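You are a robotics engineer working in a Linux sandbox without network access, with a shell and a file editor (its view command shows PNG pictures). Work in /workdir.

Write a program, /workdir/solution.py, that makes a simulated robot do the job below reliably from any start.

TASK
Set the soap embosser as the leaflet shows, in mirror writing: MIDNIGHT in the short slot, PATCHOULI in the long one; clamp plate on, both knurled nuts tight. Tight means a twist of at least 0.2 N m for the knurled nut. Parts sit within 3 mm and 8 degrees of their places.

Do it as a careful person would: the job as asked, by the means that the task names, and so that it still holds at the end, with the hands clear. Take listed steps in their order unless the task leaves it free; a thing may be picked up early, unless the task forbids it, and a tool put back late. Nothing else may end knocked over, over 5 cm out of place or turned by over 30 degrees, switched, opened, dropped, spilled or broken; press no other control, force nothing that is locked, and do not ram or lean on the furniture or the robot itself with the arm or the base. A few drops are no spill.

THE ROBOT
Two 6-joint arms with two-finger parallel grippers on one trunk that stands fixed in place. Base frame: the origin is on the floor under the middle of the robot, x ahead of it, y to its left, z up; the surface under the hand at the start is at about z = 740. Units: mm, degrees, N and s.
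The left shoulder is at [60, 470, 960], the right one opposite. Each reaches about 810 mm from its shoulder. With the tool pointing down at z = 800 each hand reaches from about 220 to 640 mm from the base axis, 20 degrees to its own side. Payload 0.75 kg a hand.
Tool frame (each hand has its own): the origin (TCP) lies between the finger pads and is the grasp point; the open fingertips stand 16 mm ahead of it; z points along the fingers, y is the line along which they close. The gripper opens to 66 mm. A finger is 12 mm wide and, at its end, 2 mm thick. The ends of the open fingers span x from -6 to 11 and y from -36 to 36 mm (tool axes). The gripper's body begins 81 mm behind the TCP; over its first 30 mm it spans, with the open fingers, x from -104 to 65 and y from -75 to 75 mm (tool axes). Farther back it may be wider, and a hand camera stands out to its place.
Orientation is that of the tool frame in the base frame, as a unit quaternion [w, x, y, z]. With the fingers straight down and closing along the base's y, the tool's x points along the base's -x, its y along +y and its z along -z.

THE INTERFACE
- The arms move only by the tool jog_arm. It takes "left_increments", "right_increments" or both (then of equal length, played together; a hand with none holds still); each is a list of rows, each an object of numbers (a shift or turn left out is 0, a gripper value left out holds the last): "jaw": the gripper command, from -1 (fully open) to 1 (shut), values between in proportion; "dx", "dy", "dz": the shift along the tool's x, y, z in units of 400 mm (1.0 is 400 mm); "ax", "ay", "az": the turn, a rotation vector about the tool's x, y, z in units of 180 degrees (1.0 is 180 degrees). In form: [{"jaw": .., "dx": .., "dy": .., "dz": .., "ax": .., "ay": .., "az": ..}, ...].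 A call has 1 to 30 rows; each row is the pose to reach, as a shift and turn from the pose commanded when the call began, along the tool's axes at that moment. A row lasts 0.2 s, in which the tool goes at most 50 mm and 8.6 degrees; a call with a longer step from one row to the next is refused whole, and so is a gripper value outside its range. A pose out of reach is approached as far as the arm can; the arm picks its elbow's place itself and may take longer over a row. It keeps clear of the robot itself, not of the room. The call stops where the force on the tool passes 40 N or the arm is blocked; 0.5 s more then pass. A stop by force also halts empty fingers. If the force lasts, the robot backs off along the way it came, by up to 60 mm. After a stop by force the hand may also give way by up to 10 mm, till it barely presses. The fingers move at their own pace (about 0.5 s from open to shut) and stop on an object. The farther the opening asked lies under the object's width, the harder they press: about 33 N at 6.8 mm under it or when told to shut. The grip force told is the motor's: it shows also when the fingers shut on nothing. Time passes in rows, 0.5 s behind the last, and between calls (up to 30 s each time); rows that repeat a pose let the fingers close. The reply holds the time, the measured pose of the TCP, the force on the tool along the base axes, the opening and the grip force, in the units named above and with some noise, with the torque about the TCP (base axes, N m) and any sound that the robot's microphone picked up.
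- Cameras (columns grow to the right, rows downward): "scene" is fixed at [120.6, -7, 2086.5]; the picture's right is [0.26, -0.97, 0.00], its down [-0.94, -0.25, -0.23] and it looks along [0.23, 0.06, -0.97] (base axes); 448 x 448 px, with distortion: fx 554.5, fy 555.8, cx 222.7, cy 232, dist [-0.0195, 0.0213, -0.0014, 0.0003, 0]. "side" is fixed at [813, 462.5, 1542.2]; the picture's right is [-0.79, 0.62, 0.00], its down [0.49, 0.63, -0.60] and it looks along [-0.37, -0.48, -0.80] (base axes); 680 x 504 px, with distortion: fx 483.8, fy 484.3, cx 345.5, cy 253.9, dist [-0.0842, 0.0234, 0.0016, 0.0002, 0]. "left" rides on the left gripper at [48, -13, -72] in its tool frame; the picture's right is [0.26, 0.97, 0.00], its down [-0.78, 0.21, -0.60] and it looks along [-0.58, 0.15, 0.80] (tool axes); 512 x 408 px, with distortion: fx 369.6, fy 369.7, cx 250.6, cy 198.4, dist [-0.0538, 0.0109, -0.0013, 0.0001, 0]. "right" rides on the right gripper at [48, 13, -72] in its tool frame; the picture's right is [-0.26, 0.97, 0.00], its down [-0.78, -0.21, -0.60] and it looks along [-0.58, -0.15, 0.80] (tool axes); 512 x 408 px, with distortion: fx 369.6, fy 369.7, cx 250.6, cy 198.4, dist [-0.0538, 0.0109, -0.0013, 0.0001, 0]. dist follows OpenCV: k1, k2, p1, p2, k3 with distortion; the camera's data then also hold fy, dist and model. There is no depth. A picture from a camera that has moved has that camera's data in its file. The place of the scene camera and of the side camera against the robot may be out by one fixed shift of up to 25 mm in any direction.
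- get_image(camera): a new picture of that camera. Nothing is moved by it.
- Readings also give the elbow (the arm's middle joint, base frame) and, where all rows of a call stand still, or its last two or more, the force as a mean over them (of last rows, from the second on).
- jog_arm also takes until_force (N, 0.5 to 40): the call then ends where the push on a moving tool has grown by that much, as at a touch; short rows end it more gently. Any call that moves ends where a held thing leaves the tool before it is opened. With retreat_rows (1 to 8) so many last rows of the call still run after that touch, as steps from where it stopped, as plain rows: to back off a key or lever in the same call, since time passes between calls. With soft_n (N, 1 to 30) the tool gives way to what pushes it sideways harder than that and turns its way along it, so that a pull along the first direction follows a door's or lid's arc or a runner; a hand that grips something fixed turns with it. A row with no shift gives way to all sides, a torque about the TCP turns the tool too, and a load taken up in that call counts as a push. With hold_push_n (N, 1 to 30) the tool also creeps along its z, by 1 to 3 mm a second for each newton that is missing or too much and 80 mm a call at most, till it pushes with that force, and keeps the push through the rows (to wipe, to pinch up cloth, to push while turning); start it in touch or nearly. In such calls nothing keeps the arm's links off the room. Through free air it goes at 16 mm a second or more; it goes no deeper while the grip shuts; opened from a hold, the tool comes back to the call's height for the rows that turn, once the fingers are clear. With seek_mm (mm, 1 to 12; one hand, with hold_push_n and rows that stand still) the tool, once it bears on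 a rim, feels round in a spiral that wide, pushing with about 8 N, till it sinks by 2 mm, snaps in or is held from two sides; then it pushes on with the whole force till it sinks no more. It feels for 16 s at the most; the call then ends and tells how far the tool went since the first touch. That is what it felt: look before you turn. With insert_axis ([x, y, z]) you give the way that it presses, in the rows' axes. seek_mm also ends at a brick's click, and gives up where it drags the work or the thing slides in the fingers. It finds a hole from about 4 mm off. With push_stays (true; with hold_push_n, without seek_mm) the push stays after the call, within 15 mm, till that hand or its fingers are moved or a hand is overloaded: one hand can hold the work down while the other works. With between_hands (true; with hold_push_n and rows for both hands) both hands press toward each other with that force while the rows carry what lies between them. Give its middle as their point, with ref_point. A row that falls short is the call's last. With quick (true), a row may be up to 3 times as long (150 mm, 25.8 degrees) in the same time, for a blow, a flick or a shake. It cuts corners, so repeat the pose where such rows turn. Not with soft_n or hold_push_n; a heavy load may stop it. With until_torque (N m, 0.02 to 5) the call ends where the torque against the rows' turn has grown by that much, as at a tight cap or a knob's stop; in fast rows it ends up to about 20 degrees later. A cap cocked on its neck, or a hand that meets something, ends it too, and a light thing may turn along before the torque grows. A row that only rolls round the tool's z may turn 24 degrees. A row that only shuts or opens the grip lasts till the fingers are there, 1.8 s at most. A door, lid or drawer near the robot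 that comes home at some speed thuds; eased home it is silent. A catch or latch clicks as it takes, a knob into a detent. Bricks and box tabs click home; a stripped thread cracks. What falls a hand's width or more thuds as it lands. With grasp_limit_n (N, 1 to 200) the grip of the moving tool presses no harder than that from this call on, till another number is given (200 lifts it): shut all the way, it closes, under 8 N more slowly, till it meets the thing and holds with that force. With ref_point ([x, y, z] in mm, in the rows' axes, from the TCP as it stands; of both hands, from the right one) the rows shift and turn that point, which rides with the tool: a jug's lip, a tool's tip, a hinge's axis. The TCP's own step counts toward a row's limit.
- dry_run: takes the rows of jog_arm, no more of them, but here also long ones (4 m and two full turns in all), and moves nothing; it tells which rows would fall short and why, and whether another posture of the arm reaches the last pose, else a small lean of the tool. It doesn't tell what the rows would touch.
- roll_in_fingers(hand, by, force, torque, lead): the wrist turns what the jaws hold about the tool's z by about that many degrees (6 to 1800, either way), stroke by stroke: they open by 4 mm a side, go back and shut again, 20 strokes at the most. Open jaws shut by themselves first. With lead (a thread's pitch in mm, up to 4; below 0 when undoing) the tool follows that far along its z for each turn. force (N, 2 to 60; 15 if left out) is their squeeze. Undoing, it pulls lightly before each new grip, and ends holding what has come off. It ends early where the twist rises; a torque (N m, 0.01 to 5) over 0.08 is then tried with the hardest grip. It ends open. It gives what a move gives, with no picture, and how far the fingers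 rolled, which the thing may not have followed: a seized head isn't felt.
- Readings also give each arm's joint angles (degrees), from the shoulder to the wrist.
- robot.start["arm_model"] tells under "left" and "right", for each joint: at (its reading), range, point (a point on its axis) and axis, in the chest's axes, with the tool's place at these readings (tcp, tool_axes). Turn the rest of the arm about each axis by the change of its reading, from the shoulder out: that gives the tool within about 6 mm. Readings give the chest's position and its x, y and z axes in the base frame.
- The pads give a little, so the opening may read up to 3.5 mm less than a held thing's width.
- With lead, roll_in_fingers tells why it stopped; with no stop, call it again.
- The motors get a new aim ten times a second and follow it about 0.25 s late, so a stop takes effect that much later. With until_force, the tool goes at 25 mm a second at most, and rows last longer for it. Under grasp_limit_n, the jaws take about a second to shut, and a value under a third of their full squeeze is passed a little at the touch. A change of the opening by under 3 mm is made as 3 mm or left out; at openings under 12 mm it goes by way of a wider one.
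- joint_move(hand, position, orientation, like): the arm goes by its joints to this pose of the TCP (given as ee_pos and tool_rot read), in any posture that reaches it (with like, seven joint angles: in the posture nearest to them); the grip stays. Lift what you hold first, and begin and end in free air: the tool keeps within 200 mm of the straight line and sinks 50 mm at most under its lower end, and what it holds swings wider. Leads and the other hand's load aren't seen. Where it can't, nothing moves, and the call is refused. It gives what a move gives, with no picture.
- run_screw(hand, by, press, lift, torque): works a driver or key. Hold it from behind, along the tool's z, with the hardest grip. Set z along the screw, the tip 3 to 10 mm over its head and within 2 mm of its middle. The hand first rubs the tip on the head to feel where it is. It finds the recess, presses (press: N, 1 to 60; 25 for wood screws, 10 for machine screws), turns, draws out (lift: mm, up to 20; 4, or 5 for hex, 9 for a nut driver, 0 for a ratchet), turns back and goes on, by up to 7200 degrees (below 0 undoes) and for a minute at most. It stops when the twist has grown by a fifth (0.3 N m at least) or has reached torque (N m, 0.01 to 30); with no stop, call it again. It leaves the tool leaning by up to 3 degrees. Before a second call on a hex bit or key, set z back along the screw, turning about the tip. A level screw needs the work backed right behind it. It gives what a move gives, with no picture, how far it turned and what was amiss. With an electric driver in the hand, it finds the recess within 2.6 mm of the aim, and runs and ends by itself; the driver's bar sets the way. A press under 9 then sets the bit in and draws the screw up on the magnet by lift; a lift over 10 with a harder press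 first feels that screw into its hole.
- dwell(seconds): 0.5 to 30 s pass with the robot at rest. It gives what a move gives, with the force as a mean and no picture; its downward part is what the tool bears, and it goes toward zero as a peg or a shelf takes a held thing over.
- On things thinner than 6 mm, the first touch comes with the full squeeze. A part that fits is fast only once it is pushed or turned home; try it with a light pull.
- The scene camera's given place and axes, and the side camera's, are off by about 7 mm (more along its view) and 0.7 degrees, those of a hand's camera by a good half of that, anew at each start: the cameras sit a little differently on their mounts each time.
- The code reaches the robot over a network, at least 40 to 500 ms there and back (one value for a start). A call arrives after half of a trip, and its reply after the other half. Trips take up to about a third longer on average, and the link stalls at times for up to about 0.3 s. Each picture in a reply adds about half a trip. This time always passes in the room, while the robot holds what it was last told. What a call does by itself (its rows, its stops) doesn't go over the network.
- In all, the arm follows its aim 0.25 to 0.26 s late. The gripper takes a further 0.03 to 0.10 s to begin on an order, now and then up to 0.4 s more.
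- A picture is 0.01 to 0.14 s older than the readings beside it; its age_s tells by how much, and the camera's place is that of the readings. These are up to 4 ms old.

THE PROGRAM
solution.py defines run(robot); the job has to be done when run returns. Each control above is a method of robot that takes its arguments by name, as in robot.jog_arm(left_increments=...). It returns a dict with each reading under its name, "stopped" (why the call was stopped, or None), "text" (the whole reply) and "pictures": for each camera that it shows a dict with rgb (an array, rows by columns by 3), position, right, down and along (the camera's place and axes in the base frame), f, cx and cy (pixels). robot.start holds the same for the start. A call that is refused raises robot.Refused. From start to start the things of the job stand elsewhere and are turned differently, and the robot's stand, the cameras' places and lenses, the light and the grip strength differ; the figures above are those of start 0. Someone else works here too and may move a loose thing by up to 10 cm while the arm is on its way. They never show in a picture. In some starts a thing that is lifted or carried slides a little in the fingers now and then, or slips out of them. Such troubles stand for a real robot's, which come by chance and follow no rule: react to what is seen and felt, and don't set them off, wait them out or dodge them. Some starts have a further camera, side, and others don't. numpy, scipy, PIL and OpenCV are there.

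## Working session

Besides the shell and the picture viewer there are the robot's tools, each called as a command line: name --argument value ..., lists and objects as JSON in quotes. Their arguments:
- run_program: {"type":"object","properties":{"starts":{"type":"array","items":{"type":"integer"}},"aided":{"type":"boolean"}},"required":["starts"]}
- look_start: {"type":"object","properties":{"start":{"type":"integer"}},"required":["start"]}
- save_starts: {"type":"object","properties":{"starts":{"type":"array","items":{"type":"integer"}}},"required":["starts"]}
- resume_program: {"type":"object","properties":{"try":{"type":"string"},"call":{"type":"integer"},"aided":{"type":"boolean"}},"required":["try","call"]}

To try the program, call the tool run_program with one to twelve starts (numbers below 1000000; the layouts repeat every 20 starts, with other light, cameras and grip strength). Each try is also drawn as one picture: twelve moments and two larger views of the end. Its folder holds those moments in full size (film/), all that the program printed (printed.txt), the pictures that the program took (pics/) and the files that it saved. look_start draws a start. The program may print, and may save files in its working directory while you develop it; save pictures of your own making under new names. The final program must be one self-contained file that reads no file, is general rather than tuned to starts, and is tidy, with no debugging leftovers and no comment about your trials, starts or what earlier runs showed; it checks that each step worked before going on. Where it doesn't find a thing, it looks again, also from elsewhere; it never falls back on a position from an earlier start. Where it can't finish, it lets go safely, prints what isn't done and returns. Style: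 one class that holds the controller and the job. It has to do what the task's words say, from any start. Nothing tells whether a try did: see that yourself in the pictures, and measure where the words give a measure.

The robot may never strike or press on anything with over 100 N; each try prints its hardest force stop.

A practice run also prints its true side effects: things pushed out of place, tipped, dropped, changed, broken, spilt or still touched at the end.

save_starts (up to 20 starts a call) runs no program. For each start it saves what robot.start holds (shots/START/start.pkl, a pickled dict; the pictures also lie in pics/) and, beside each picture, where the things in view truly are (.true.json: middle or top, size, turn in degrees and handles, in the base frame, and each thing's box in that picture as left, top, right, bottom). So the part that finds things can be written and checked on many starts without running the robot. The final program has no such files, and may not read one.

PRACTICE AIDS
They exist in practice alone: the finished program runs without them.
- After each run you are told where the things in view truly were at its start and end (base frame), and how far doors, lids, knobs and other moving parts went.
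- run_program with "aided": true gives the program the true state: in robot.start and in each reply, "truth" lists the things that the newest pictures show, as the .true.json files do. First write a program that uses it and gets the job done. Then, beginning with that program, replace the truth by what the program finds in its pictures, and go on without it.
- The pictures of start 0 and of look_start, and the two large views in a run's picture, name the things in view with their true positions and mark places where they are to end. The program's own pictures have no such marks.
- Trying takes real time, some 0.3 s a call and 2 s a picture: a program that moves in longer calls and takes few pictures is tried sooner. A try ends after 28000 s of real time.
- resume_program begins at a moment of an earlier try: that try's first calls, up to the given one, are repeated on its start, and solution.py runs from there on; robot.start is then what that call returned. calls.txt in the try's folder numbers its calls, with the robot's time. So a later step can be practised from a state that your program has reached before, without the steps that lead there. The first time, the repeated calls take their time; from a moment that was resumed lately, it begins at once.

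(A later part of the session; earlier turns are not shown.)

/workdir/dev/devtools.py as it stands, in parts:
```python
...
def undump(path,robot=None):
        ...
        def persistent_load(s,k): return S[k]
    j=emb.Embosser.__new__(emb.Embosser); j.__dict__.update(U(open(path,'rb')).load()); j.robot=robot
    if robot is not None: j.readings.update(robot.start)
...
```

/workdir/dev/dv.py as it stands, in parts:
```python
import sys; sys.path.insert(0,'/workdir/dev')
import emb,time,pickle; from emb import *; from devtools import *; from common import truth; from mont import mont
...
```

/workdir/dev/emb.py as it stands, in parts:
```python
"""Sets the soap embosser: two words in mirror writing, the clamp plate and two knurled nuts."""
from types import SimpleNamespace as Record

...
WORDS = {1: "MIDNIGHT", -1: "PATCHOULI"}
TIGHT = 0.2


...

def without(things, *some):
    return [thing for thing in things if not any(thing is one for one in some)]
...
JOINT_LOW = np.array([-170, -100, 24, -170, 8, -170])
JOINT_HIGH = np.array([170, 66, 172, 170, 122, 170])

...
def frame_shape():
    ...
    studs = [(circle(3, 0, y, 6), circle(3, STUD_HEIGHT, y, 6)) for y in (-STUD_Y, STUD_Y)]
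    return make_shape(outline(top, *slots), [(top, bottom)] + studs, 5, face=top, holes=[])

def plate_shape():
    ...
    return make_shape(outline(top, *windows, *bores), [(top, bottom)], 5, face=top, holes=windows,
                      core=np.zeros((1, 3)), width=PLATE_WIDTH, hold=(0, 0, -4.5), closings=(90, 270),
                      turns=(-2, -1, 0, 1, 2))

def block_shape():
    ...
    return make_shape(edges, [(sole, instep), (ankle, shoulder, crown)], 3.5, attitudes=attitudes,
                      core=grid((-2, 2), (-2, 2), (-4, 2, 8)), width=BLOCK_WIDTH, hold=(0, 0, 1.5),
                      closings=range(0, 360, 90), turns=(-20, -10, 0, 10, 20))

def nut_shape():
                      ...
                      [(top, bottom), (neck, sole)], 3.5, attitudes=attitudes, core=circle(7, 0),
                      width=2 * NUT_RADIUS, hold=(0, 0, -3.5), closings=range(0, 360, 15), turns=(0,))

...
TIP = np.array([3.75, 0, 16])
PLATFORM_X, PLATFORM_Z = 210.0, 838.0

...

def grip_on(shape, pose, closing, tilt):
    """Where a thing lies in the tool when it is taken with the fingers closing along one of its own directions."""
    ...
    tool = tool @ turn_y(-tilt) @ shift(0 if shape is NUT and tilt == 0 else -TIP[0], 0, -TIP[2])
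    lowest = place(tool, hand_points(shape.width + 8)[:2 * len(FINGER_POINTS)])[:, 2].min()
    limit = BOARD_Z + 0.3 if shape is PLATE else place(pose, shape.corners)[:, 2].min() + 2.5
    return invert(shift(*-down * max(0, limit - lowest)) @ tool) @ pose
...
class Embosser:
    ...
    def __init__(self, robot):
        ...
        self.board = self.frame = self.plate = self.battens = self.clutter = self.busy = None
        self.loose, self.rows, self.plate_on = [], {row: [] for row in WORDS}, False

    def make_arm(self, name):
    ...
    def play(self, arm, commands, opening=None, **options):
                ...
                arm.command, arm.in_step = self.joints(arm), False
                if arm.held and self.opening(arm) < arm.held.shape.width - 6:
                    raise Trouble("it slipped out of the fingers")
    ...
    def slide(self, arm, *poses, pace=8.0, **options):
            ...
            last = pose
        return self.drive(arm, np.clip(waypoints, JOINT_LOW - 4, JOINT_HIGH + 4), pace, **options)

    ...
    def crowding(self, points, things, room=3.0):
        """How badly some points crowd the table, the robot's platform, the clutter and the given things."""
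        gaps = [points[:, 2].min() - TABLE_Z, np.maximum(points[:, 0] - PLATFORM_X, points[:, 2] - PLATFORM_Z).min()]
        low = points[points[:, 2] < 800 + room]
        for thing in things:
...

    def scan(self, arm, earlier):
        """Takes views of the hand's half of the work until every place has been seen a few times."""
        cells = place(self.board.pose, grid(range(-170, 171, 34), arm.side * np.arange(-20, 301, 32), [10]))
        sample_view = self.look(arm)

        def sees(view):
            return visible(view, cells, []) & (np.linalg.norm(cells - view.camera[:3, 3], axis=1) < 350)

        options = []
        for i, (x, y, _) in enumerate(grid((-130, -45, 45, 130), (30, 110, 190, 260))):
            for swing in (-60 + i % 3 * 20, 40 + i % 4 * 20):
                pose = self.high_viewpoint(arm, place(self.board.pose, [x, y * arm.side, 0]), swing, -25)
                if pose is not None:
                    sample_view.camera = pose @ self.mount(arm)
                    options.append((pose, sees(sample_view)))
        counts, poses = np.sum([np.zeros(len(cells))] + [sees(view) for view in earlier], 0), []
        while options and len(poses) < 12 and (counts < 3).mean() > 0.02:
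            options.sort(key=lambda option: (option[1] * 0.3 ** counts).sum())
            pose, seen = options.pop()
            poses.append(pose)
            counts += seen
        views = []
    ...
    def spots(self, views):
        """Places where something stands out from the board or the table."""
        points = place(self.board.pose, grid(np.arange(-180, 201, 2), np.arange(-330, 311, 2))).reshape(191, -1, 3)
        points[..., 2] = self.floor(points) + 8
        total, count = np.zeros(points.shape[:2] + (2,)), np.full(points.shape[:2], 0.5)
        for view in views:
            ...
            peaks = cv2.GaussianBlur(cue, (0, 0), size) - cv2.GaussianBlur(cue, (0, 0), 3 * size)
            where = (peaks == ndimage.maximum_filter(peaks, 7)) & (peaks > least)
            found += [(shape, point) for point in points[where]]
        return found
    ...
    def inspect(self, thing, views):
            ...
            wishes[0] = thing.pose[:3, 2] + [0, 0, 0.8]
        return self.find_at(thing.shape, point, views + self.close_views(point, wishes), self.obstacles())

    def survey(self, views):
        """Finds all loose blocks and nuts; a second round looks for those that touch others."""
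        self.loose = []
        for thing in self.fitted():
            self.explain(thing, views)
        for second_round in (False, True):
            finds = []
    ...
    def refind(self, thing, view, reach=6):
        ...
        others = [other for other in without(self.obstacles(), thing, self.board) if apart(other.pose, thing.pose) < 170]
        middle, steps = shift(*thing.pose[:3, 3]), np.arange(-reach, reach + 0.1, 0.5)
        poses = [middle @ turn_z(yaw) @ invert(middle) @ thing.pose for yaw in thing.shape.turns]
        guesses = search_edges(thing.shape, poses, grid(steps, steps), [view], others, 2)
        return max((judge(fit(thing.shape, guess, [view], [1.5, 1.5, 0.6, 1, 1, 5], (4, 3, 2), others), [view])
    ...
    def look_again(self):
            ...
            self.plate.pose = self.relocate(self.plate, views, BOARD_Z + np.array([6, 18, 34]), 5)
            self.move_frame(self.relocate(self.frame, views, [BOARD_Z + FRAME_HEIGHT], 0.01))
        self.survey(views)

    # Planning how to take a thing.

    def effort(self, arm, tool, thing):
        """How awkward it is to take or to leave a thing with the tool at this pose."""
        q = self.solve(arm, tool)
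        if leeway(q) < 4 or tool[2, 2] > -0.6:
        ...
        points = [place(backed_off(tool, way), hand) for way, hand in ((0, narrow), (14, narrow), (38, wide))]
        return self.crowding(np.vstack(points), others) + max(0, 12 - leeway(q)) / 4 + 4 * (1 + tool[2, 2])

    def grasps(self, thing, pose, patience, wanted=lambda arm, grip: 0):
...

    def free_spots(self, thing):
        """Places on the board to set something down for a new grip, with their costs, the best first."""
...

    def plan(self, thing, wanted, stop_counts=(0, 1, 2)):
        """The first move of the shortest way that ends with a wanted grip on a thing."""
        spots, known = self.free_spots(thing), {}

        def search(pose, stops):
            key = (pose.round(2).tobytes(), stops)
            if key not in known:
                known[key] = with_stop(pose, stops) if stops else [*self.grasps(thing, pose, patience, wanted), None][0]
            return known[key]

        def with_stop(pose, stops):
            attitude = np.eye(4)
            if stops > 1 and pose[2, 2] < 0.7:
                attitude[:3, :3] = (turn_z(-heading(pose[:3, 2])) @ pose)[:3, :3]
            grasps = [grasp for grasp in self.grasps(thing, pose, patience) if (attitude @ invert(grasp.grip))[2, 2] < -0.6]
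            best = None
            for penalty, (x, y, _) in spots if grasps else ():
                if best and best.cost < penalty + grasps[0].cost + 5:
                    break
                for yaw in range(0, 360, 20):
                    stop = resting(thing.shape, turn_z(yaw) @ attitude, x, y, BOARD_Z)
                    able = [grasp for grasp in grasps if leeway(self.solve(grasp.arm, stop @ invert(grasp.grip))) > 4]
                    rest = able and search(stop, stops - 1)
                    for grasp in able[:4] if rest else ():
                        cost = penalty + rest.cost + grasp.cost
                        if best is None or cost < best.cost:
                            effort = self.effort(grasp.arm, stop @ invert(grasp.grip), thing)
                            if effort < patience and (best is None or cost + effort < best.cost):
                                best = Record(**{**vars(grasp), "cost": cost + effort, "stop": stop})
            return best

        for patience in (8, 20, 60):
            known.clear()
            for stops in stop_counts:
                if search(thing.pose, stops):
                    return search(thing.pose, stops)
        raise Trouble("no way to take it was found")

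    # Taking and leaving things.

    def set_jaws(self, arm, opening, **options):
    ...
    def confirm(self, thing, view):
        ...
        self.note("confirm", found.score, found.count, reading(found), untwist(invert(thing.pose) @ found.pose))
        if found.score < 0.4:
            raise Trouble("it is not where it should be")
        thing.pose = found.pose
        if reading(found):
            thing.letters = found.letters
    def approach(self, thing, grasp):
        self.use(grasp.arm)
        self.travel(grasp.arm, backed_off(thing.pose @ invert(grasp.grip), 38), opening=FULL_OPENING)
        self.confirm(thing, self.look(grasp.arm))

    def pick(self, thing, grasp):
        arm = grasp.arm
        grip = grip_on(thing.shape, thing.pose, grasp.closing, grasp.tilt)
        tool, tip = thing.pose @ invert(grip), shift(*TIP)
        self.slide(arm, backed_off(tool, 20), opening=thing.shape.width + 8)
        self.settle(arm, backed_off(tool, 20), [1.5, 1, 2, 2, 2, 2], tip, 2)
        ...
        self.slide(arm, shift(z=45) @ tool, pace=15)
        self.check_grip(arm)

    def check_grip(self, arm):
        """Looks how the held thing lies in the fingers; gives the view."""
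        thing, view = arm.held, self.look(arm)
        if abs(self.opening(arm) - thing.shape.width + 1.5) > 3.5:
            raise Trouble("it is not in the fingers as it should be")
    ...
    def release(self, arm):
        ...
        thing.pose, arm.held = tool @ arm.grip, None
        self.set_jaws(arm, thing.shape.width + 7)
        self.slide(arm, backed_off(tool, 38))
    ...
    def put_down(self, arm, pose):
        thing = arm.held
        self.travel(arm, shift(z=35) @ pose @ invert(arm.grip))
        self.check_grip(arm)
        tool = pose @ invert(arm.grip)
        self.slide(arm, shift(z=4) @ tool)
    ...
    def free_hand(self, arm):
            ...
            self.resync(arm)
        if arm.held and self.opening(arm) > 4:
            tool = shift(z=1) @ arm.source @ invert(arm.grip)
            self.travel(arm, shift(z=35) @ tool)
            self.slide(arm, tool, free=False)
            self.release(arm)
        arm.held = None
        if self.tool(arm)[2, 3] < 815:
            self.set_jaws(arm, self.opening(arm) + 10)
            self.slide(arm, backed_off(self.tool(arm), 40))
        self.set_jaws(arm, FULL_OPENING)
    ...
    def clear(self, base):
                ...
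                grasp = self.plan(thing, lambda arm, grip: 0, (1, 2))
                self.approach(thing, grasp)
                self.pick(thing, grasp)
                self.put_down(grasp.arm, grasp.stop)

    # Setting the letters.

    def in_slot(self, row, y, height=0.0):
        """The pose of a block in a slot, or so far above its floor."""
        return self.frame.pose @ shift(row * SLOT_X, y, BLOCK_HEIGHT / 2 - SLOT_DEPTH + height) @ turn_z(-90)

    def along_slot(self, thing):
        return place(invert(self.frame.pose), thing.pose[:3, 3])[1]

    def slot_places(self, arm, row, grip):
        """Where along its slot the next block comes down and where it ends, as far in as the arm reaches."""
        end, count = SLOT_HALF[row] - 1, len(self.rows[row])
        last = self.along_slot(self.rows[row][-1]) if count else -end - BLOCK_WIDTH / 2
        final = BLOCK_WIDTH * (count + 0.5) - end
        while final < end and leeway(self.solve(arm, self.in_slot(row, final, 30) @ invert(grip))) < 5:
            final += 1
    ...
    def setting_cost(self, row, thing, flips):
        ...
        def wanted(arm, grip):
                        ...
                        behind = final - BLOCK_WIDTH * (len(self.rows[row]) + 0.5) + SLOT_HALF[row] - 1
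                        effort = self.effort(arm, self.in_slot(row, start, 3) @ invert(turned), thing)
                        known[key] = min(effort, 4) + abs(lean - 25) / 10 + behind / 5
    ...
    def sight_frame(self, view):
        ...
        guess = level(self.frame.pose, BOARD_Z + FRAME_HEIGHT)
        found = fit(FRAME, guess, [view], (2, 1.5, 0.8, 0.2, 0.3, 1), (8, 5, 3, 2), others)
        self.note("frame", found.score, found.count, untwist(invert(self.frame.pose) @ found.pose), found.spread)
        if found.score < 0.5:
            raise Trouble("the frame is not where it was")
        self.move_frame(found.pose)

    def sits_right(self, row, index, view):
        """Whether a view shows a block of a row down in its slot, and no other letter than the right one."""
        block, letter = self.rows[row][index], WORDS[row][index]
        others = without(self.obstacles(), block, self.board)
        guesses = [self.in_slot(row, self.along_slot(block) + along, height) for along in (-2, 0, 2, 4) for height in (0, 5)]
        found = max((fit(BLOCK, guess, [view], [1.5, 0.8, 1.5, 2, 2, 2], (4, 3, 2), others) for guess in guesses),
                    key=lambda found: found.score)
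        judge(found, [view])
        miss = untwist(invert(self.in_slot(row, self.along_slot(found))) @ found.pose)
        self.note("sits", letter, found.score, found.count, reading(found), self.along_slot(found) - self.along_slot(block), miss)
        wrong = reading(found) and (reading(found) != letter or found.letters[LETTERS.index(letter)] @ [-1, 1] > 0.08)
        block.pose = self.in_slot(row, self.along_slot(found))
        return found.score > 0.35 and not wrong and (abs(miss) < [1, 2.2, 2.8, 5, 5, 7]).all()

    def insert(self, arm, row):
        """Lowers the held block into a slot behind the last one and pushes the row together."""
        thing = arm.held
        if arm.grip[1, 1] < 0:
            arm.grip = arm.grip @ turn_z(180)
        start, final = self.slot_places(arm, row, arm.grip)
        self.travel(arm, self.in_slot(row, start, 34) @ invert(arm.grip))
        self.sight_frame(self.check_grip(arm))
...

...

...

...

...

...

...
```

```bash
cd /workdir/dev; cp emb.py emb_014.py; cat > ../e.py <<'EOF'
import sys; sys.path.insert(0,'/workdir/dev')
import ed
from ed import rep,sub,save
rep('''    return make_shape(outline(top, *slots), [(top, bottom)] + studs, 5, face=top, holes=[])''',
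'''    return make_shape(outline(top, *slots), [(top, bottom)] + studs, 5, face=top, holes=[], core=np.zeros((1, 3)),
                      turns=range(-4, 5))''')
rep("turns=(-2, -1, 0, 1, 2))","turns=range(-4, 5))")
rep("PLATFORM_X, PLATFORM_Z = 210.0, 838.0","PLATFORM_X, PLATFORM_Z, COLUMN_RADIUS = 210.0, 838.0, 112.0")
rep('''    lowest = place(tool, hand_points(shape.width + 8)[:2 * len(FINGER_POINTS)])[:, 2].min()
''','''    fingers = hand_points(shape.width + 8)[:2 * len(FINGER_POINTS)]
    if shape is BLOCK and abs(closing[1]) > 0.5:
        x, _, z = place(invert(pose) @ tool, fingers).T
        overlap = FOOT_HEIGHT + 2 - BLOCK_HEIGHT / 2 - z[abs(x) < BLOCK_WIDTH / 2 + 2].min()
        tool = shift(*max(0, overlap) * pose[:3, 2]) @ tool
    lowest = place(tool, fingers)[:, 2].min()
''')
rep('''        """How badly some points crowd the table, the robot's platform, the clutter and the given things."""
        gaps = [points[:, 2].min() - TABLE_Z, np.maximum(points[:, 0] - PLATFORM_X, points[:, 2] - PLATFORM_Z).min()]
''','''        """How badly some points crowd the table, the robot's body, the clutter and the given things."""
        gaps = [points[:, 2].min() - TABLE_Z, np.maximum(points[:, 0] - PLATFORM_X, points[:, 2] - PLATFORM_Z).min()]
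        gaps += [np.hypot(*(points - arm.shoulder[:3, 3]).T[:2]).min() - COLUMN_RADIUS for arm in self.arms.values()]
''')
rep('''self.loose, self.rows, self.plate_on = [], {row: [] for row in WORDS}, False''',
'''self.loose, self.rows, self.plate_on = [], {row: [] for row in WORDS}, False
        self.attempt, self.mishaps, self.lost = None, [], []''')
# scanning
sub('''    def scan(self, arm, earlier):''','''        counts, poses = np.sum(''','''    def scan(self, arm, earlier):
        """Takes views of the hand's half of the work until every place has been seen a few times."""
        cells = place(self.board.pose, grid(range(-170, 171, 34), arm.side * np.arange(-20, 301, 32), [10]))
        targets = place(self.board.pose, grid((-130, -45, 45, 130), arm.side * np.array([30, 110, 190, 260])))
        for point in self.lost:
            if arm.side * (point[1] - self.board.pose[1, 3]) > 0:
                cells = np.vstack([cells, point + grid(range(-105, 106, 35), range(-105, 106, 35))])
                targets = np.vstack([targets, point + grid((-60, 0, 60), (-60, 0, 60))])
        sample_view = self.look(arm)

        def sees(view):
            return visible(view, cells, []) & (np.linalg.norm(cells - view.camera[:3, 3], axis=1) < 350)

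        options = []
        for i, target in enumerate(targets):
            for swing in (-60 + i % 3 * 20, 40 + i % 4 * 20):
                pose = self.high_viewpoint(arm, target, swing, -25)
                if pose is not None:
                    sample_view.camera = pose @ self.mount(arm)
                    options.append((pose, sees(sample_view)))
''')
rep("len(poses) < 12 and","len(poses) < 12 + 3 * len(self.lost) and")
rep('''        points = place(self.board.pose, grid(np.arange(-180, 201, 2), np.arange(-330, 311, 2))).reshape(191, -1, 3)
        points[..., 2] = self.floor(points) + 8
''','''        local = grid(np.arange(-280, 301, 2), np.arange(-430, 411, 2)).reshape(291, -1, 3)
        points = place(self.board.pose, local)
        points[..., 2] = self.floor(points) + 8
        likely = (abs(local[..., :2] - [10, -10]) <= [190, 320]).all(-1)
        for point in self.lost:
            likely |= np.linalg.norm(points - point, axis=-1) < 130
''')
rep("& (peaks > least)\n","& (peaks > least) & likely\n")
rep("views + self.close_views(point, wishes), self.obstacles())","views + self.close_views(point, wishes),\n                            without(self.obstacles(), thing))")
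rep('''        """Finds all loose blocks and nuts; a second round looks for those that touch others."""
        self.loose = []
        for thing in self.fitted():
            self.explain(thing, views)
''','''        """Finds all loose blocks and nuts: those known before, the others, then those that touch others."""
        before, self.loose = self.loose, []
        for thing in before:
            seeing = self.views_of(thing.pose[:3, 3], views)
            found = judge(fit(thing.shape, thing.pose, seeing, [2, 2, 1, 3, 3, 6], (4, 3, 2),
                              [self.frame, self.plate] + self.fitted() + without(before, thing)), seeing)
            if found.merit > 0.55 and self.has_room(found):
                self.loose.append(found)
        for thing in self.fitted() + self.loose:
            self.explain(thing, views)
''')
rep('''            self.move_frame(self.relocate(self.frame, views, [BOARD_Z + FRAME_HEIGHT], 0.01))
        self.survey(views)
''','''            self.move_frame(self.relocate(self.frame, views, [BOARD_Z + FRAME_HEIGHT], 0.01))
            for row, blocks in self.rows.items():
                for index, block in enumerate(blocks):
                    if not self.sits_right(row, index, self.views_of(block.pose[:3, 3] + [0, 0, 12], views)):
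                        self.loose += blocks[index:]
                        del blocks[index:]
        self.survey(views)
''')
rep('''        return self.crowding(np.vstack(points), others) + max(0, 12 - leeway(q)) / 4 + 4 * (1 + tool[2, 2])
''','''        failures = sum(np.linalg.norm(untwist(invert(tool) @ other)) < 20 for other in self.mishaps)
        return (self.crowding(np.vstack(points), others) + max(0, 12 - leeway(q)) / 4 + 4 * (1 + tool[2, 2])
                + 5 * failures)
''')
rep('''            attitude = np.eye(4)
            if stops > 1 and pose[2, 2] < 0.7:''','''            attitude = turn_y(90 if pose[2, 2] < -0.7 else 0)
            if stops > 1 and pose[2, 2] < 0.7:''')
rep('''        spots, known = self.free_spots(thing), {}
''','''        spots, known = self.free_spots(thing), {}
        if thing.pose[2, 2] < -0.7:
            wanted, stop_counts = lambda arm, grip: 0, [1]
''')
rep('''        if found.score < 0.4:
            raise Trouble("it is not where it should be")
''','''        if found.score < 0.4:
            self.lost.append(thing.pose[:3, 3])
            raise Trouble("it is not where it should be")
''')
rep('''        self.use(grasp.arm)
        self.travel(grasp.arm, backed_off(thing.pose @ invert(grasp.grip), 38), opening=FULL_OPENING)
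''','''        self.use(grasp.arm)
        self.attempt = thing.pose @ invert(grasp.grip)
        self.travel(grasp.arm, backed_off(self.attempt, 38), opening=FULL_OPENING)
''')
rep('''        self.check_grip(arm)

    def check_grip''','''        self.check_grip(arm)
        self.attempt = None

    def check_grip''')
rep('''        if arm.held and self.opening(arm) > 4:
            tool = shift(z=1) @ arm.source @ invert(arm.grip)
            self.travel(arm, shift(z=35) @ tool)
            self.slide(arm, tool, free=False)
            self.release(arm)
        arm.held = None
''','''        if arm.held and self.opening(arm) > 4:
            tool = shift(z=1) @ arm.source @ invert(arm.grip)
            self.travel(arm, shift(z=35) @ tool)
            self.slide(arm, tool, free=False)
            self.release(arm)
        elif arm.held:
            self.lost += [point * [1, 1, 0] + [0, 0, BOARD_Z] for point in (arm.source[:3, 3], self.tool(arm)[:3, 3])]
        arm.held = None
''')
sub('''        found = fit(FRAME, guess, [view], (2, 1.5''','''    def insert(self''','''        found = fit(FRAME, guess, [view], (2, 1.5, 0.8, 0.2, 0.3, 1), (8, 5, 3, 2), others)
        if found.score < 0.75:
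            found = max(found, self.refind(self.frame, view, 12), key=lambda found: found.score)
        self.note("frame", found.score, found.count, untwist(invert(self.frame.pose) @ found.pose), found.spread)
        if found.score < 0.5:
            raise Trouble("the frame is not where it was")
        self.move_frame(found.pose)

    def sits_right(self, row, index, views):
        """Whether the views show a block of a row down in its slot with the right letter, the right way up."""
        block, letter = self.rows[row][index], WORDS[row][index]
        others, rated = without(self.obstacles(), block, self.board), []
        for along in (-2, 0, 2, 4, 6):
            guess = self.in_slot(row, self.along_slot(block) + along)
            found = judge(fit(BLOCK, guess, views, [1.5, 0.8, 0.5, 1.5, 1.5, 2], (4, 3, 2), others), views)
            if found.letters is not None:
                rated.append((found.score + 2 * found.letters.max(), found))
        if not rated:
            return False
        found = max(rated, key=lambda entry: entry[0])[1]
        seat = self.in_slot(row, self.along_slot(found))
        miss, match = untwist(invert(seat) @ found.pose), found.letters[LETTERS.index(letter), 0]
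        self.note("sits", letter, found.score, found.count, match, found.letters.max(), self.along_slot(found) - self.along_slot(block), miss)
        if match < max(0.6, found.letters.max() - 0.08) or (abs(miss) > [1, 2.2, 2.5, 5, 5, 7]).any():
            return False
        block.pose = seat
        return True

''')
rep('''        thing = arm.held
        if arm.grip[1, 1] < 0:
            arm.grip = arm.grip @ turn_z(180)
        start, final''','''        thing = arm.held
        start, final''')
rep('''        """Lowers the held block into a slot behind the last one and pushes the row together."""''',
'''        """Lowers the held block into a slot and pushes the row together; tells whether it then sits right."""''')
rep('''        if not self.sits_right(row, len(self.rows[row]) - 1, view):
            self.rows[row].pop()
            raise Trouble("it does not sit right in its slot")
''','''        index = len(self.rows[row]) - 1
        if self.sits_right(row, index, [view]) or self.sits_right(
                row, index, self.close_views(thing.pose[:3, 3], [(-0.5, 0.3, 1), (0.2, 0.4, 1)])):
            return True
        self.loose.append(self.rows[row].pop())
        return False
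''')
sub('''            self.approach(thing, grasp)
            if reading(thing) == known:''','''        raise Trouble("it took too many moves")

    def set_word''','''            self.approach(thing, grasp)
            if reading(thing) != known:
                continue
            if grasp.stop is not None:
                self.pick(thing, grasp)
                self.put_down(grasp.arm, grasp.stop)
                continue
            if grasp.grip[1, 1] < 0:
                thing.pose, thing.letters = thing.pose @ turn_z(180), thing.letters[:, ::-1]
                grasp.grip, grasp.closing = grasp.grip @ turn_z(180), -grasp.closing
            self.pick(thing, grasp)
            if self.insert(grasp.arm, row):
                return
            source = grasp.arm.source
            self.use(grasp.arm)
            self.travel(grasp.arm, backed_off(thing.pose @ invert(grasp.grip), 38), opening=FULL_OPENING)
            self.pick(thing, grasp)
            self.put_down(grasp.arm, source)
''')
rep('''        self.clear(self.frame)
        for _ in range(20):
            thing = self.next_block(letter)''','''        for _ in range(20):
            self.clear(self.frame)
            thing = self.next_block(letter)''')
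sub('''    def set_word(self, row):''','''    # The plate.''','')
sub('''    def tighten(self, arm):''','''    # The job.''','''    def tighten(self, arm):
        """Turns the nut in small steps until it holds or rolls in the pads; gives the twist that it has borne."""
        nut, twists = arm.nut, [0, 0]
        first = min(nut.way.first, (nut.way.first + nut.way.last) / 2 + 30)
        self.grip_nut(arm, first)
        for yaw in np.arange(first - 4, max(first - 61, nut.way.last - 5), -4):
            self.swing(arm, yaw, pace=8)
            twists.append(self.twist_felt(arm) - min(0.1, np.median(nut.drags or [0.1])))
            if sum(twists[-2:]) / 2 > 1.4 * TIGHT or self.opening(arm) < NUT.width - 1.6:
                break
        self.note("tighten", self.opening(arm), 100 * np.median(nut.drags or [0.1]), 100 * np.array(twists[2:]))
        self.set_jaws(arm, NUT.width + 12)
        return np.convolve(twists, [0.5, 0.5]).max()

    def screw_down(self, arm, helper):
        """Runs a nut down and tightens it, while the other hand steadies the frame by the other nut."""
        nut, way, twists = arm.nut, helper.nut.way, []
        self.grip_nut(helper, (way.first + way.last) / 2)
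        for _ in range(int(15 * 360 / (nut.way.first - nut.way.last))):
            if nut.twist < 0.15 and self.stroke(arm):
                continue
            nut.twist = self.tighten(arm)
            twists += [nut.twist] * int(nut.twist >= 0.15)
            if nut.twist > 1.4 * TIGHT or len(twists) == 4:
                break
        for hand in (arm, helper):
            self.set_jaws(hand, NUT.width + 12)
        if max(twists, default=0) < TIGHT:
            raise Trouble("the nut did not get tight")
        if nut.pose[2, 3] > nut.seat[2] + 3.5:
            raise Trouble("the nut has jammed above the plate")

''')
rep('''        nut, view, steps = arm.nut, self.look(arm), np.arange(-9, 9.1, 0.4)''','''        nut, view, steps = arm.nut, self.look(arm), np.arange(-16, 16.1, 0.4)''')
sub('''    def persist(self''',None,'''    def next_step(self):
        """What is to be done next, in words and as a method with its arguments; None once all is done."""
        left, right = self.arms["left"], self.arms["right"]
        for row, word in WORDS.items():
            if len(self.rows[row]) < len(word):
                return f"letter {len(self.rows[row]) + 1} of {word}", self.set_letter, row
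        if not self.plate_on:
            return "the clamp plate", self.lay_plate
        for arm in (right, left):
            if not arm.nut:
                return f"putting on the {arm.name} nut", self.start_nut, arm
        if self.rounds < 3:
            arm, helper = (left, right) if self.rounds % 2 else (right, left)
            return f"tightening the {arm.name} nut", self.screw_down, arm, helper
        return None

    def recover(self):
        """Frees the hands after a mishap and looks at everything anew."""
        self.mishaps += [self.attempt] * (self.attempt is not None)
        self.attempt = None
        for arm in self.arms.values():
            self.free_hand(arm)
        self.look_again()
        self.note("found", *[reading(thing) or ("nut" if thing.shape is NUT else "?") for thing in self.loose])
        if len(self.loose) + len(self.fitted()) >= PARTS:
            self.lost = []

    def work(self):
        """Goes through the steps; one that goes wrong is tried again a few times."""
        failures, shaken = Counter(), False
        while self.next_step():
            name = self.next_step()[0]
            try:
                if shaken:
                    self.recover()
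                name, step, *arguments = self.next_step()
                self.check(name)
                step(*arguments)
                shaken = False
            except (Trouble, self.robot.Refused) as trouble:
                print(f"Trouble with {name}: {trouble}.")
                self.note("TROUBLE", trouble)
                self.check("trouble")
                failures[name], shaken = failures[name] + 1, True
                if failures[name] > 5:
                    break
        for arm in self.arms.values():
            self.free_hand(arm)
''')
rep('''            raise Trouble("the nut has jammed above the plate")
''','''            raise Trouble("the nut has jammed above the plate")
        self.rounds += 1
''')
rep("self.attempt, self.mishaps, self.lost = None, [], []","self.attempt, self.mishaps, self.lost, self.rounds = None, [], [], 0")
rep("TIGHT = 0.2\n","PARTS = 20\nTIGHT = 0.2\n")
rep("from types import","from collections import Counter\nfrom types import")
save()
EOF
python3 ../e.py && python3 - <<'EOF'
import re
s=open('/workdir/dev/devtools.py').read()
s=s.replace("j=emb.Embosser.__new__(emb.Embosser); j.__dict__.update(","j=emb.Embosser.__new__(emb.Embosser); j.__dict__.update(attempt=None,mishaps=[],lost=[],rounds=0); j.__dict__.update(")
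open('/workdir/dev/devtools.py','w').write(s)
EOF
cat > ../t.py <<'EOF'
import sys; sys.path.insert(0,'/workdir/dev')
from dv import *
for run in ('014_start1','014_start5','014_start6','014_start10'):
    lines=open(rundir(run)+'/notes.txt').read().split('\n'); out=[]
    for l in lines:
        w=l.split()
        if len(w)>2 and w[1]=='sits':
            c=int(w[0]); j,v=viewat(run,c,c); j.note=lambda *a:out.append('%s %.2f %.2f/%.2f %.1f'%(a[1],a[2],a[4],a[5],a[6]))
            failed=any(x.startswith('%d TROUBLE it does not sit'%c) for x in lines)
            row=-1 if j.rows[-1] else 1
            if failed: j.rows[row].append(Record(shape=BLOCK,pose=j.in_slot(row,j.along_slot(j.rows[row][-1])+14)))
            if not j.sits_right(row,len(j.rows[row])-1,[v]): out.append('FAIL')
    print(run,' | '.join(out))
j,v=viewat('014_start1',251,251); j.note=print; j.arms['left'].held=None; t=time.time(); j.sight_frame(v); print(time.time()-t)
EOF
OMP_NUM_THREADS=1 python3 ../t.py
```

```text
014_start1 M 0.75 0.89/0.89 -0.1 | I 0.72 0.82/0.82 -0.3
014_start5 M 0.76 0.93/0.93 0.2 | I 0.80 0.95/0.95 0.2 | D 0.82 0.90/0.90 0.3 | N 0.71 0.94/0.94 0.1 | I 0.76 0.94/0.94 -0.1 | G 0.78 0.91/0.91 0.1 | H 0.81 0.91/0.91 0.2 | T 0.73 0.94/0.94 0.3 | P 0.85 0.91/0.91 0.1 | A 0.79 0.92/0.92 -0.1 | T 0.75 0.93/0.93 -0.1 | C 0.77 0.90/0.90 -0.2 | H 0.73 0.82/0.82 -1.5
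014_start6 M 0.84 0.86/0.86 -0.2 | I 0.79 0.90/0.90 -0.3 | D 0.77 0.85/0.85 0.2 | N 0.76 0.88/0.88 -0.2 | I 0.69 0.82/0.82 -0.2 | G 0.80 0.89/0.89 -0.3 | H 0.80 0.90/0.90 0.0 | T 0.83 0.93/0.93 -0.1 | P 0.87 0.89/0.89 0.2 | A 0.77 0.90/0.90 -0.0
014_start10 M 0.76 0.90/0.90 0.2 | I 0.77 0.92/0.92 -0.1 | D 0.81 0.87/0.87 0.3 | N 0.84 0.90/0.90 -0.4 | I 0.76 0.91/0.91 -0.1 | G 0.84 0.88/0.88 0.3 | H 0.78 0.87/0.87 0.1 | T 0.86 0.92/0.92 -0.3 | P 0.82 0.90/0.90 0.3 | A 0.75 0.91/0.91 0.1 | T 0.85 0.92/0.92 0.1 | C 0.87 0.89/0.89 -0.1 | H 0.84 0.86/0.86 0.6 | H 0.87 0.87/0.87 -0.3 | O 0.81 0.88/0.88 -0.3 | U 0.82 0.88/0.88 -0.4 | L 0.77 0.89/0.89 -0.1 | I 0.81 0.91/0.91 -0.1
frame 0.9267557583689902 55 [-1.88  0.36  0.07  0.07  0.11 -0.72] [0.21 0.52 0.39 0.51 0.65 0.25]
0.15512990951538086
```

```bash
cd /workdir/dev; cat common.py; python3 - <<'EOF'
from common import truth
for t in truth(0):
    if t['tilt']>10: print(t)
print(truth(0)[1])
EOF
```

```text
import json,pickle,numpy as np,cv2,os,glob
def truth(s):
    T={}
    out=[]
    for c in ['scene','left','right','side']:
        p=f'/workdir/shots/{s}/pics/000_{c}.true.json'
        if not os.path.exists(p): continue
        for t in json.load(open(p))['things']:
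            k=(t['name'],tuple(t['centre']))
            if k not in T: T[k]=t; out.append(t)
    return out
def start(s): return pickle.load(open(f'/workdir/shots/{s}/start.pkl','rb'))
{'name': 'letter i block', 'centre': [247.0, -46.0, 747.0], 'size': [14.0, 19.0, 29.0], 'yaw': -50.0, 'tilt': 90, 'foot_top_z': [740.0, 754.0], 'box': [251, 308, 263, 321]}
{'name': 'letter h block', 'centre': [563.0, 15.0, 748.0], 'size': [14.0, 19.0, 29.0], 'yaw': -94.0, 'tilt': 97, 'foot_top_z': [737.0, 760.0], 'box': [258, 178, 266, 191]}
{'name': 'letter a block', 'centre': [257.0, 229.0, 747.0], 'size': [14.0, 19.0, 29.0], 'yaw': 11.0, 'tilt': 90, 'foot_top_z': [740.0, 754.0], 'box': [141, 275, 150, 289]}
{'name': 'letter m block', 'centre': [507.0, -141.0, 762.0], 'size': [14.0, 19.0, 29.0], 'yaw': 26.0, 'tilt': 0, 'foot_top_z': [748.0, 777.0], 'box': [314, 214, 324, 221]}
```

```bash
cd /workdir/dev; export OMP_NUM_THREADS=1; cat > plansim.py <<'EOF'
import sys; sys.path.insert(0,'/workdir/dev')
from dv import *
import common
def world(s,rng):
    st=common.start(s); j=Embosser(Record(start=st)); T=truth(s); pl=[t for t in T if 'plate' in t['name']][0]
    x,y,_=pl['centre']
    j.plate=Record(shape=PLATE,pose=shift(x,y,764)); j.battens=Record(shape=BATTENS,pose=j.plate.pose); j.frame=Record(shape=FRAME,pose=shift(x+110,y,762)); j.board=Record(shape=BOARD,pose=shift(x+62,y,748))
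    j.map_clutter([])
    for t in T:
        if t is pl: continue
        L=t['name'].split()[1].upper(); yaw=t['yaw'] if t['tilt']<10 else rng.uniform(0,360)
        att=turn_z(yaw) if t['tilt']<10 else turn_z(yaw)@turn_y(t['tilt'])@turn_z(90*(t['tilt']>93))
        p=np.array(t['centre']); th=Record(shape=BLOCK,pose=resting(BLOCK,att,p[0],p[1],float(j.floor(p))),name=L,merit=1,letters=None); j.loose.append(th)
    return j
def sim(s,seed=0):
    rng=np.random.default_rng(seed+s); j=world(s,rng); out=[]; worst=0; t00=time.time()
    for row,word in WORDS.items():
        for L in word:
            c=[t for t in j.loose if t.name==L]
            if not c: th=Record(shape=BLOCK); 
            else:
                th=c[0]; n=''
                for k in range(5):
                    t0=time.time(); up=upright(th)
                    try: g=j.plan(th,j.setting_cost(row,th,[0] if up and L not in 'HINO' else [0,180]),(0,1,2) if up else (1,2))
                    except Trouble: n+='FAIL%s'%th.pose[:3,3].round(0); g=None
                    worst=max(worst,time.time()-t0)
                    if g is None: break
                    n+=g.arm.name[0]+('(%.0f)'%g.cost if g.cost>14 else '')
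                    if g.stop is None: break
                    th.pose=g.stop
                out.append(L+':'+n) if n!='l' else None
                j.loose=without(j.loose,th)
            th.pose=j.in_slot(row,14*(len(j.rows[row])+.5)-SLOT_HALF[row]+1); j.rows[row].append(th)
    print(s,'%.0f/%.0fs'%(worst,time.time()-t00),*out,flush=True)
if __name__=='__main__':
    for s in map(int,sys.argv[1:]): sim(s)
EOF
(timeout 560 python3 plansim.py 0 2 4 6 8 10 12 14 16 18 > /tmp/a.txt 2>&1 &) ; timeout 560 python3 plansim.py 1 3 5 7 9 11 13 15 17 19 > /tmp/b.txt 2>&1; sleep 5; cat /tmp/a.txt /tmp/b.txt
```

```text
0 0/4s M:rl D:ll N:rl I:FAIL[247. -46. 747.] H:FAIL[563.  15. 748.] T:rl P:rl A:ll T:rl U:rl
2 1/6s M:lll N:rl G:ll A:l(34)l T:ll C:lrrl O:rl U:rl
1 8/11s M:rl I:lll N:rl H:rl T:rl A:ll T:rl U:rl
3 2/6s M:rl N:rl I:lrl H:ll T:rl P:rl T:rl C:FAIL[605. 180. 749.] H:ll U:rrl
5 5/10s M:rl I:rl D:FAIL[ 567. -115.  748.] N:rrl G:ll P:ll A:ll T:rl O:rl U:rl
7 5/14s M:rl N:lll G:ll H:rl T:rl P:rl A:lll T:rl O:FAIL[260. -31. 747.] U:rl
```

```bash
cd /workdir/dev; export OMP_NUM_THREADS=1; cat > ../e.py <<'EOF'
import sys; sys.path.insert(0,'/workdir/dev')
from ed import rep,sub,save
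rep("hold=(0, 0, -4.5), closings=(90, 270),\n                      turns=range(-4, 5))","hold=(0, 0, -4.5),\n                      closings=circle(1, 0, corners=2), turns=range(-4, 5))")
rep("closings=range(0, 360, 90),","closings=np.r_[np.eye(3), -np.eye(3)],")
rep("closings=range(0, 360, 15),","closings=circle(1, 0, corners=24),")
rep("width=BLOCK_WIDTH, hold=(0, 0, 1.5),","width=BLOCK_WIDTH, hold=(0, 0, 1.2),")
rep('''def grip_on(shape, pose, closing, tilt):''','''def width_along(shape, closing):
    return BLOCK_HEIGHT + 1 if shape is BLOCK and abs(closing[2]) > 0.7 else shape.width


def grip_on(shape, pose, closing, tilt):''')
rep("fingers = hand_points(shape.width + 8)","fingers = hand_points(width_along(shape, closing) + 8)")
rep("if arm.held and self.opening(arm) < arm.held.shape.width - 6:","if arm.held and self.opening(arm) < arm.held.shape.width - 7:")
sub("    def effort(self, arm, tool, thing):","    def free_spots",'''    def effort(self, arm, thing, pose, grip):
        """How awkward it is to take or to leave a thing at a pose with a grip."""
        tool = pose @ invert(grip)
        q = self.solve(arm, tool)
        if leeway(q) < 4 or tool[2, 2] > -0.6:
            return np.inf
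        if min(leeway(self.solve(arm, above)) for above in (backed_off(tool, 38), shift(z=45) @ tool)) < 0:
            return np.inf
        narrow = hand_points(min(width_along(thing.shape, grip[1]) + 8, FULL_OPENING))
        points = [place(backed_off(tool, way), hand)
                  for way, hand in ((0, narrow), (14, narrow), (38, hand_points(FULL_OPENING)))]
        failures = sum(np.linalg.norm(untwist(invert(tool) @ other)) < 20 for other in self.mishaps)
        return (self.crowding(np.vstack(points), without(self.obstacles(), thing)) + max(0, 12 - leeway(q)) / 4
                + 4 * (1 + tool[2, 2]) + 5 * failures)

    def grasps(self, thing, pose, patience, wanted):
        """The ways to take a thing that lies at a pose, the easiest first."""
        found = []
        for closing in thing.shape.closings:
            for tilt in self.TILTS if abs(pose[2, :3] @ closing) < 0.3 else ():
                grip = grip_on(thing.shape, pose, closing, tilt)
                for arm in self.arms.values():
                    cost = wanted(arm, grip) + 2 * abs(closing[2])
                    if cost < patience:
                        cost += self.effort(arm, thing, pose, grip)
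                    if cost < patience:
                        found.append(Record(cost=cost, arm=arm, grip=grip, tilt=tilt, stop=None))
        return sorted(found, key=lambda grasp: grasp.cost)

''')
sub("    def plan(self, thing","    # Taking and leaving things.",'''    def plan(self, thing, wanted, stop_counts=(0, 1, 2)):
        """The first move of the shortest way that ends with a wanted grip on a thing.

        At the last stop the thing stands upright, at an earlier one it lies as it does now.
        What is upside down is only laid on its side."""
        spots, attitudes = self.free_spots(thing), {1: np.eye(4), 2: np.eye(4)}
        if thing.pose[2, 2] < -0.7:
            wanted, stop_counts, attitudes = lambda arm, grip: 0, [1], {1: turn_y(90)}
        elif thing.pose[2, 2] < 0.7:
            attitudes[2][:3, :3] = thing.pose[:3, :3]

        def best_grasp(pose, stops):
            key = (pose.round(2).tobytes(), stops)
            if key not in known and stops:
                grasps = self.grasps(thing, pose, patience,
                                     lambda arm, grip: 0 if attitudes[stops][2, :3] @ grip[2, :3] < -0.6 else np.inf)
                known[key] = None
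                for grasp in grasps[:24]:
                    cost, grasp.stop = best_stop(grasp.arm, grasp.grip, stops)
                    grasp.cost += cost
                    if grasp.cost < (known[key].cost if known[key] else np.inf):
                        known[key] = grasp
            elif key not in known:
                known[key] = [*self.grasps(thing, pose, patience, wanted), None][0]
            return known[key]

        def best_stop(arm, grip, stops):
            key = (arm.name, grip[:3, :3].round(2).tobytes(), stops)
            if key not in known:
                known[key] = np.inf, None
                for penalty, (x, y, _) in spots:
                    for yaw in range(0, 360, 20) if penalty + 5 * stops < known[key][0] else ():
                        stop = resting(thing.shape, turn_z(yaw) @ attitudes[stops], x, y, BOARD_Z)
                        rest = leeway(self.solve(arm, stop @ invert(grip))) > 4 and best_grasp(stop, stops - 1)
                        if rest and penalty + rest.cost < known[key][0]:
                            effort = self.effort(arm, thing, stop, grip)
                            if effort < min(patience, known[key][0] - penalty - rest.cost):
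                                known[key] = penalty + rest.cost + effort, stop
            return known[key]

        for patience in (8, 20, 60):
            known = {}
            for count in stop_counts:
                if best_grasp(thing.pose, count):
                    return best_grasp(thing.pose, count)
        raise Trouble("no way to take it was found")

''')
rep("grip = grip_on(thing.shape, thing.pose, grasp.closing, grasp.tilt)","grip = grip_on(thing.shape, thing.pose, grasp.grip[1, :3], grasp.tilt)")
rep("backed_off(tool, 20), opening=thing.shape.width + 8)","backed_off(tool, 20), opening=width_along(thing.shape, grip[1]) + 8)")
rep("if abs(self.opening(arm) - thing.shape.width + 1.5) > 3.5:","if abs(self.opening(arm) - width_along(thing.shape, arm.grip[1]) + 1.5) > 3.5:")
rep("self.set_jaws(arm, thing.shape.width + 7)","self.set_jaws(arm, self.opening(arm) + 8)")
rep("effort = self.effort(arm, self.in_slot(row, start, 3) @ invert(turned), thing)","effort = self.effort(arm, thing, self.in_slot(row, start, 3), turned)")
rep("self.effort(arm, self.on_frame(8) @ invert(grip), plate)","self.effort(arm, plate, self.on_frame(8), grip)")
rep("grasp.grip, grasp.closing = grasp.grip @ turn_z(180), -grasp.closing","grasp.grip = grasp.grip @ turn_z(180)")
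save()
EOF
python3 ../e.py && (timeout 500 python3 plansim.py 0 2 4 6 8 10 12 14 16 18 > /tmp/a.txt 2>&1 & timeout 500 python3 plansim.py 1 3 5 7 9 11 13 15 17 19 > /tmp/b.txt 2>&1; wait); cat /tmp/a.txt /tmp/b.txt | sed 's/ .:rl\b//g;s/ .:ll\b//g'
```

```text
0 1/5s I:rrl H:FAIL[563.  15. 748.]
2 1/6s M:lll A:l(34)l C:lrll
4 29/117s M:r(14)l I:l(14)ll H:lll P:r(14)ll A:lll U:rll
6 1/8s M:rrrl I:lrl T:rrl
8 1/11s M:rrrl G:lll A:lrrl T:rrl O:rrl U:rrl
10 1/8s
12 28/87s M:r(17)l P:rll O:FAIL[606. -60. 747.]
14 2/15s I:r(15)ll G:l(43)ll H:lll O:rll
16 1/5s I:lrl H:lrl
18 36/143s M:r(17)l D:l(15)ll N:rrl T:lll H:lll
1 1/6s I:lll
3 1/7s I:lll C:lrrl U:rrl
5 2/10s D:rrll N:rll
7 2/11s N:lll A:lll O:lll
9 22/190s M:r(26)l(19) I:l(17) D:l(16)l I:r(15)rl H:l(17)ll O:FAIL[638. 103. 754.]
11 30/167s M:r(27)r(24)r(21)l(18) I:l(19)l(15) D:l(16)l N:FAIL[642. 113. 747.] P:FAIL[ 620. -104.  762.] T:FAIL[614.  73. 762.] O:FAIL[620.  41. 762.]
13 30/88s M:r(17)l T:rll
15 1/6s G:lll P:lll T:lll C:lll
17 1/4s M:FAIL[562.  26. 762.]
19 1/8s N:rrl H:lrl T:rrrl
```

```bash
cd /workdir/dev; export OMP_NUM_THREADS=1; cat > ../t.py <<'EOF'
from plansim import *
m=common.start(0)['arm_model']['left']; print(m['range'], [common.start(s)['arm_model']['left']['point'][1] for s in (0,9,11,17)],[common.start(s)['chest position'] for s in (0,9,11,17)])
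for s in (0,17,9,11,12):
    j=world(s,np.random.default_rng(s))
    for th in j.loose:
        if j.grasps(th,th.pose,60,lambda a,g:0): continue
        best=[]
        for c in BLOCK.closings:
            for tilt in range(-70,71,10) if abs(th.pose[2,:3]@c)<.3 else ():
                g=grip_on(BLOCK,th.pose,c,tilt)
                for a in j.arms.values():
                    T=th.pose@invert(g); q=j.solve(a,T); best.append((round(leeway(q),1),a.name,tilt,q.round(0),round(j.crowding(place(T,hand_points(22)),without(j.obstacles(),th)))))
        print(s,th.name,th.pose[:3,3].round(0),*sorted(best,key=lambda b:-b[0])[:2])
EOF
cp ../t.py t_.py; python3 t_.py | sed 's/np.float64//g;s/array//g;s/  */ /g'
```

```text
[[-175.0, 175.0], [-104.0, 70.0], [0.0, 0.0], [2.0, 178.0], [-175.0, 175.0], [-105.0, 126.0], [-175.0, 175.0]] [[60.0, 470.0, 0.0], [60.0, 470.0, 0.0], [60.0, 470.0, 0.0], [60.0, 470.0, 0.0]] [[0.2, 0.2, 959.9], [-0.1, -0.1, 960.0], [-0.1, 0.1, 960.1], [-0.1, -0.0, 959.8]]
0 H [563. 15. 748.] ((-0.0), 'left', -50, ([31., 66., 53., 61., 44., 88.]), 120) ((-0.0), 'left', 50, ([ 31., 66., 52., 60., 44., -90.]), 89)
17 M [562. 26. 762.] ((3.7), 'left', 50, ([ 31., 62., 56., 61., 43., -91.]), 0) ((3.7), 'left', -50, ([30., 62., 58., 62., 43., 87.]), 57)
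9 O [638. 103. 754.] ((1.4), 'left', -50, ([ 43., 65., 55., -61., 39., -91.]), 25) ((1.4), 'left', 50, ([ 42., 65., 53., -60., 40., 87.]), 30)
11 N [642. 113. 747.] ((3.5), 'left', -50, ([ 41., 63., 60., -66., 33., -89.]), 93) ((3.5), 'left', 50, ([ 40., 63., 59., -64., 33., 88.]), 72)
11 P [ 620. -104. 762.] ((2.6), 'right', 50, ([ 45., 63., 54., -60., 46., 92.]), 0) ((2.5), 'right', -50, ([ 45., 63., 55., -61., 46., -87.]), 14)
11 T [614. 73. 762.] ((-1.0), 'left', 50, ([ 47., 67., 46., -57., 49., 87.]), 0) ((-1.0), 'left', -50, ([ 47., 67., 48., -58., 48., -91.]), 14)
11 O [620. 41. 762.] ((1.7), 'left', -50, ([ 45., 64., 53., -58., 32., -102.]), 14) ((1.6), 'left', 60, ([ 46., 64., 59., -86., 31., 105.]), 24)
12 O [606. -60. 747.] ((-1.4), 'right', 50, ([ 30., 67., 49., 57., 35., -78.]), 0) ((-2.5), 'right', -40, ([ 31., 68., 42., 36., 42., 121.]), 1)
```

```bash
cd /workdir/dev; export OMP_NUM_THREADS=1; cat > ../e.py <<'EOF'
import sys; sys.path.insert(0,'/workdir/dev')
from ed import rep,sub,save
rep("JOINT_HIGH = np.array([170, 66, 172, 170, 122, 170])","JOINT_HIGH = np.array([170, 69.5, 172, 170, 122, 170])")
rep("if leeway(q) < 4 or tool[2, 2] > -0.6:","if leeway(q) < 2 or tool[2, 2] > -0.6:")
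rep("max(0, 12 - leeway(q)) / 4\n","max(0, 14 - leeway(q)) / 3.5\n")
rep("np.clip(waypoints, JOINT_LOW - 4, JOINT_HIGH + 4)","np.clip(waypoints, JOINT_LOW - 1, JOINT_HIGH + 1)")
rep("self.in_slot(row, final, 30) @ invert(grip))) < 5:","self.in_slot(row, final) @ invert(grip))) < 3.5:")
rep('''def without(things''','''def swivelled(pose, degrees):
    """A pose turned about the vertical through its middle."""
    middle = shift(*pose[:3, 3])
    return middle @ turn_z(degrees) @ invert(middle) @ pose


def without(things''')
rep('''        middle, steps = shift(*thing.pose[:3, 3]), np.arange(-reach, reach + 0.1, 0.5)
        poses = [middle @ turn_z(yaw) @ invert(middle) @ thing.pose for yaw in thing.shape.turns]
''','''        poses, steps = [swivelled(thing.pose, yaw) for yaw in thing.shape.turns], np.arange(-reach, reach + 0.1, 0.5)
''')
sub("    def grasps(self","    def free_spots",'''    def grasps(self, thing, pose, patience, wanted, skews=(0,)):
        """The ways to take a thing that lies at a pose, the easiest first. The fingers square up a small skew."""
        found = []
        for closing in thing.shape.closings:
            for tilt in self.TILTS if abs(pose[2, :3] @ closing) < 0.3 else ():
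                grip = grip_on(thing.shape, pose, closing, tilt)
                for arm, skew in product(self.arms.values(), skews):
                    cost = wanted(arm, grip) + 2 * abs(closing[2]) + abs(skew) / 4
                    if cost < patience:
                        cost += self.effort(arm, thing, swivelled(pose, skew), grip)
                    if cost < patience:
                        found.append(Record(cost=cost, arm=arm, grip=grip, tilt=tilt, skew=skew, stop=None))
        return sorted(found, key=lambda grasp: grasp.cost)

''')
rep('''lambda arm, grip: 0 if attitudes[stops][2, :3] @ grip[2, :3] < -0.6 else np.inf)''','''lambda arm, grip: 0 if attitudes[stops][2, :3] @ grip[2, :3] < -0.6 else np.inf,
                                     (0, -20, 20) if pose is thing.pose and patience > 10 else (0,))''')
rep("self.attempt = thing.pose @ invert(grasp.grip)","self.attempt = swivelled(thing.pose, grasp.skew) @ invert(grasp.grip)")
rep('''        arm = grasp.arm
        grip = grip_on(''','''        arm, source = grasp.arm, thing.pose
        thing.pose = swivelled(thing.pose, grasp.skew)
        grip = grip_on(''')
rep("opening=width_along(thing.shape, grip[1]) + 8)","opening=width_along(thing.shape, grip[1]) + 8 + abs(grasp.skew) / 3)")
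rep("        arm, source = grasp.arm, thing.pose\n","        arm = grasp.arm\n")
rep("from types import","from itertools import product\nfrom types import")
save()
EOF
python3 ../e.py && sed -i "s/n+=g.arm.name\[0\]+/n+=g.arm.name[0]+'*'*(g.skew!=0)+/" plansim.py && (timeout 500 python3 plansim.py 0 2 4 6 8 10 12 14 16 18 > /tmp/a.txt 2>&1 & timeout 500 python3 plansim.py 1 3 5 7 9 11 13 15 17 19 > /tmp/b.txt 2>&1; wait); cat /tmp/a.txt /tmp/b.txt | sed 's/ .:rl\b//g;s/ .:ll\b//g'
```

```text
0 1/8s I:rrl H:l(17)ll
2 1/4s M:lll A:l*(17)l C:lll
4 32/79s I:lll H:lll P:r(14)l A:lll U:rll
6 1/9s M:rrrl I:lll T:rrl
8 1/12s M:rrrl G:lll A:lrrl T:rrl O:rrl U:rrl
10 1/7s
12 34/70s M:r(14)l P:rll O:r(17)ll
14 2/14s I:r(14)ll G:l*ll H:lll O:rll
16 1/6s I:lrl H:lrl
18 37/90s M:l(14)l D:lll N:rrl T:lll H:lll
1 2/7s I:rrl
3 2/7s I:lll U:rrl
5 2/10s D:r(14)rl N:rll
7 2/12s N:lll A:lll O:lll
9 27/133s M:r(23)l(17) I:l(15) I:rrl O:l*l
11 32/139s M:r(25)l(15) I:l(16)l N:l(17)l P:r(15)l T:l*(18)l O:l*(14)l
13 28/61s M:r(14)l T:rll
15 1/6s G:lll P:lll T:lll C:lll
17 1/5s
19 1/8s N:rrl H:lrl T:rrrl
```

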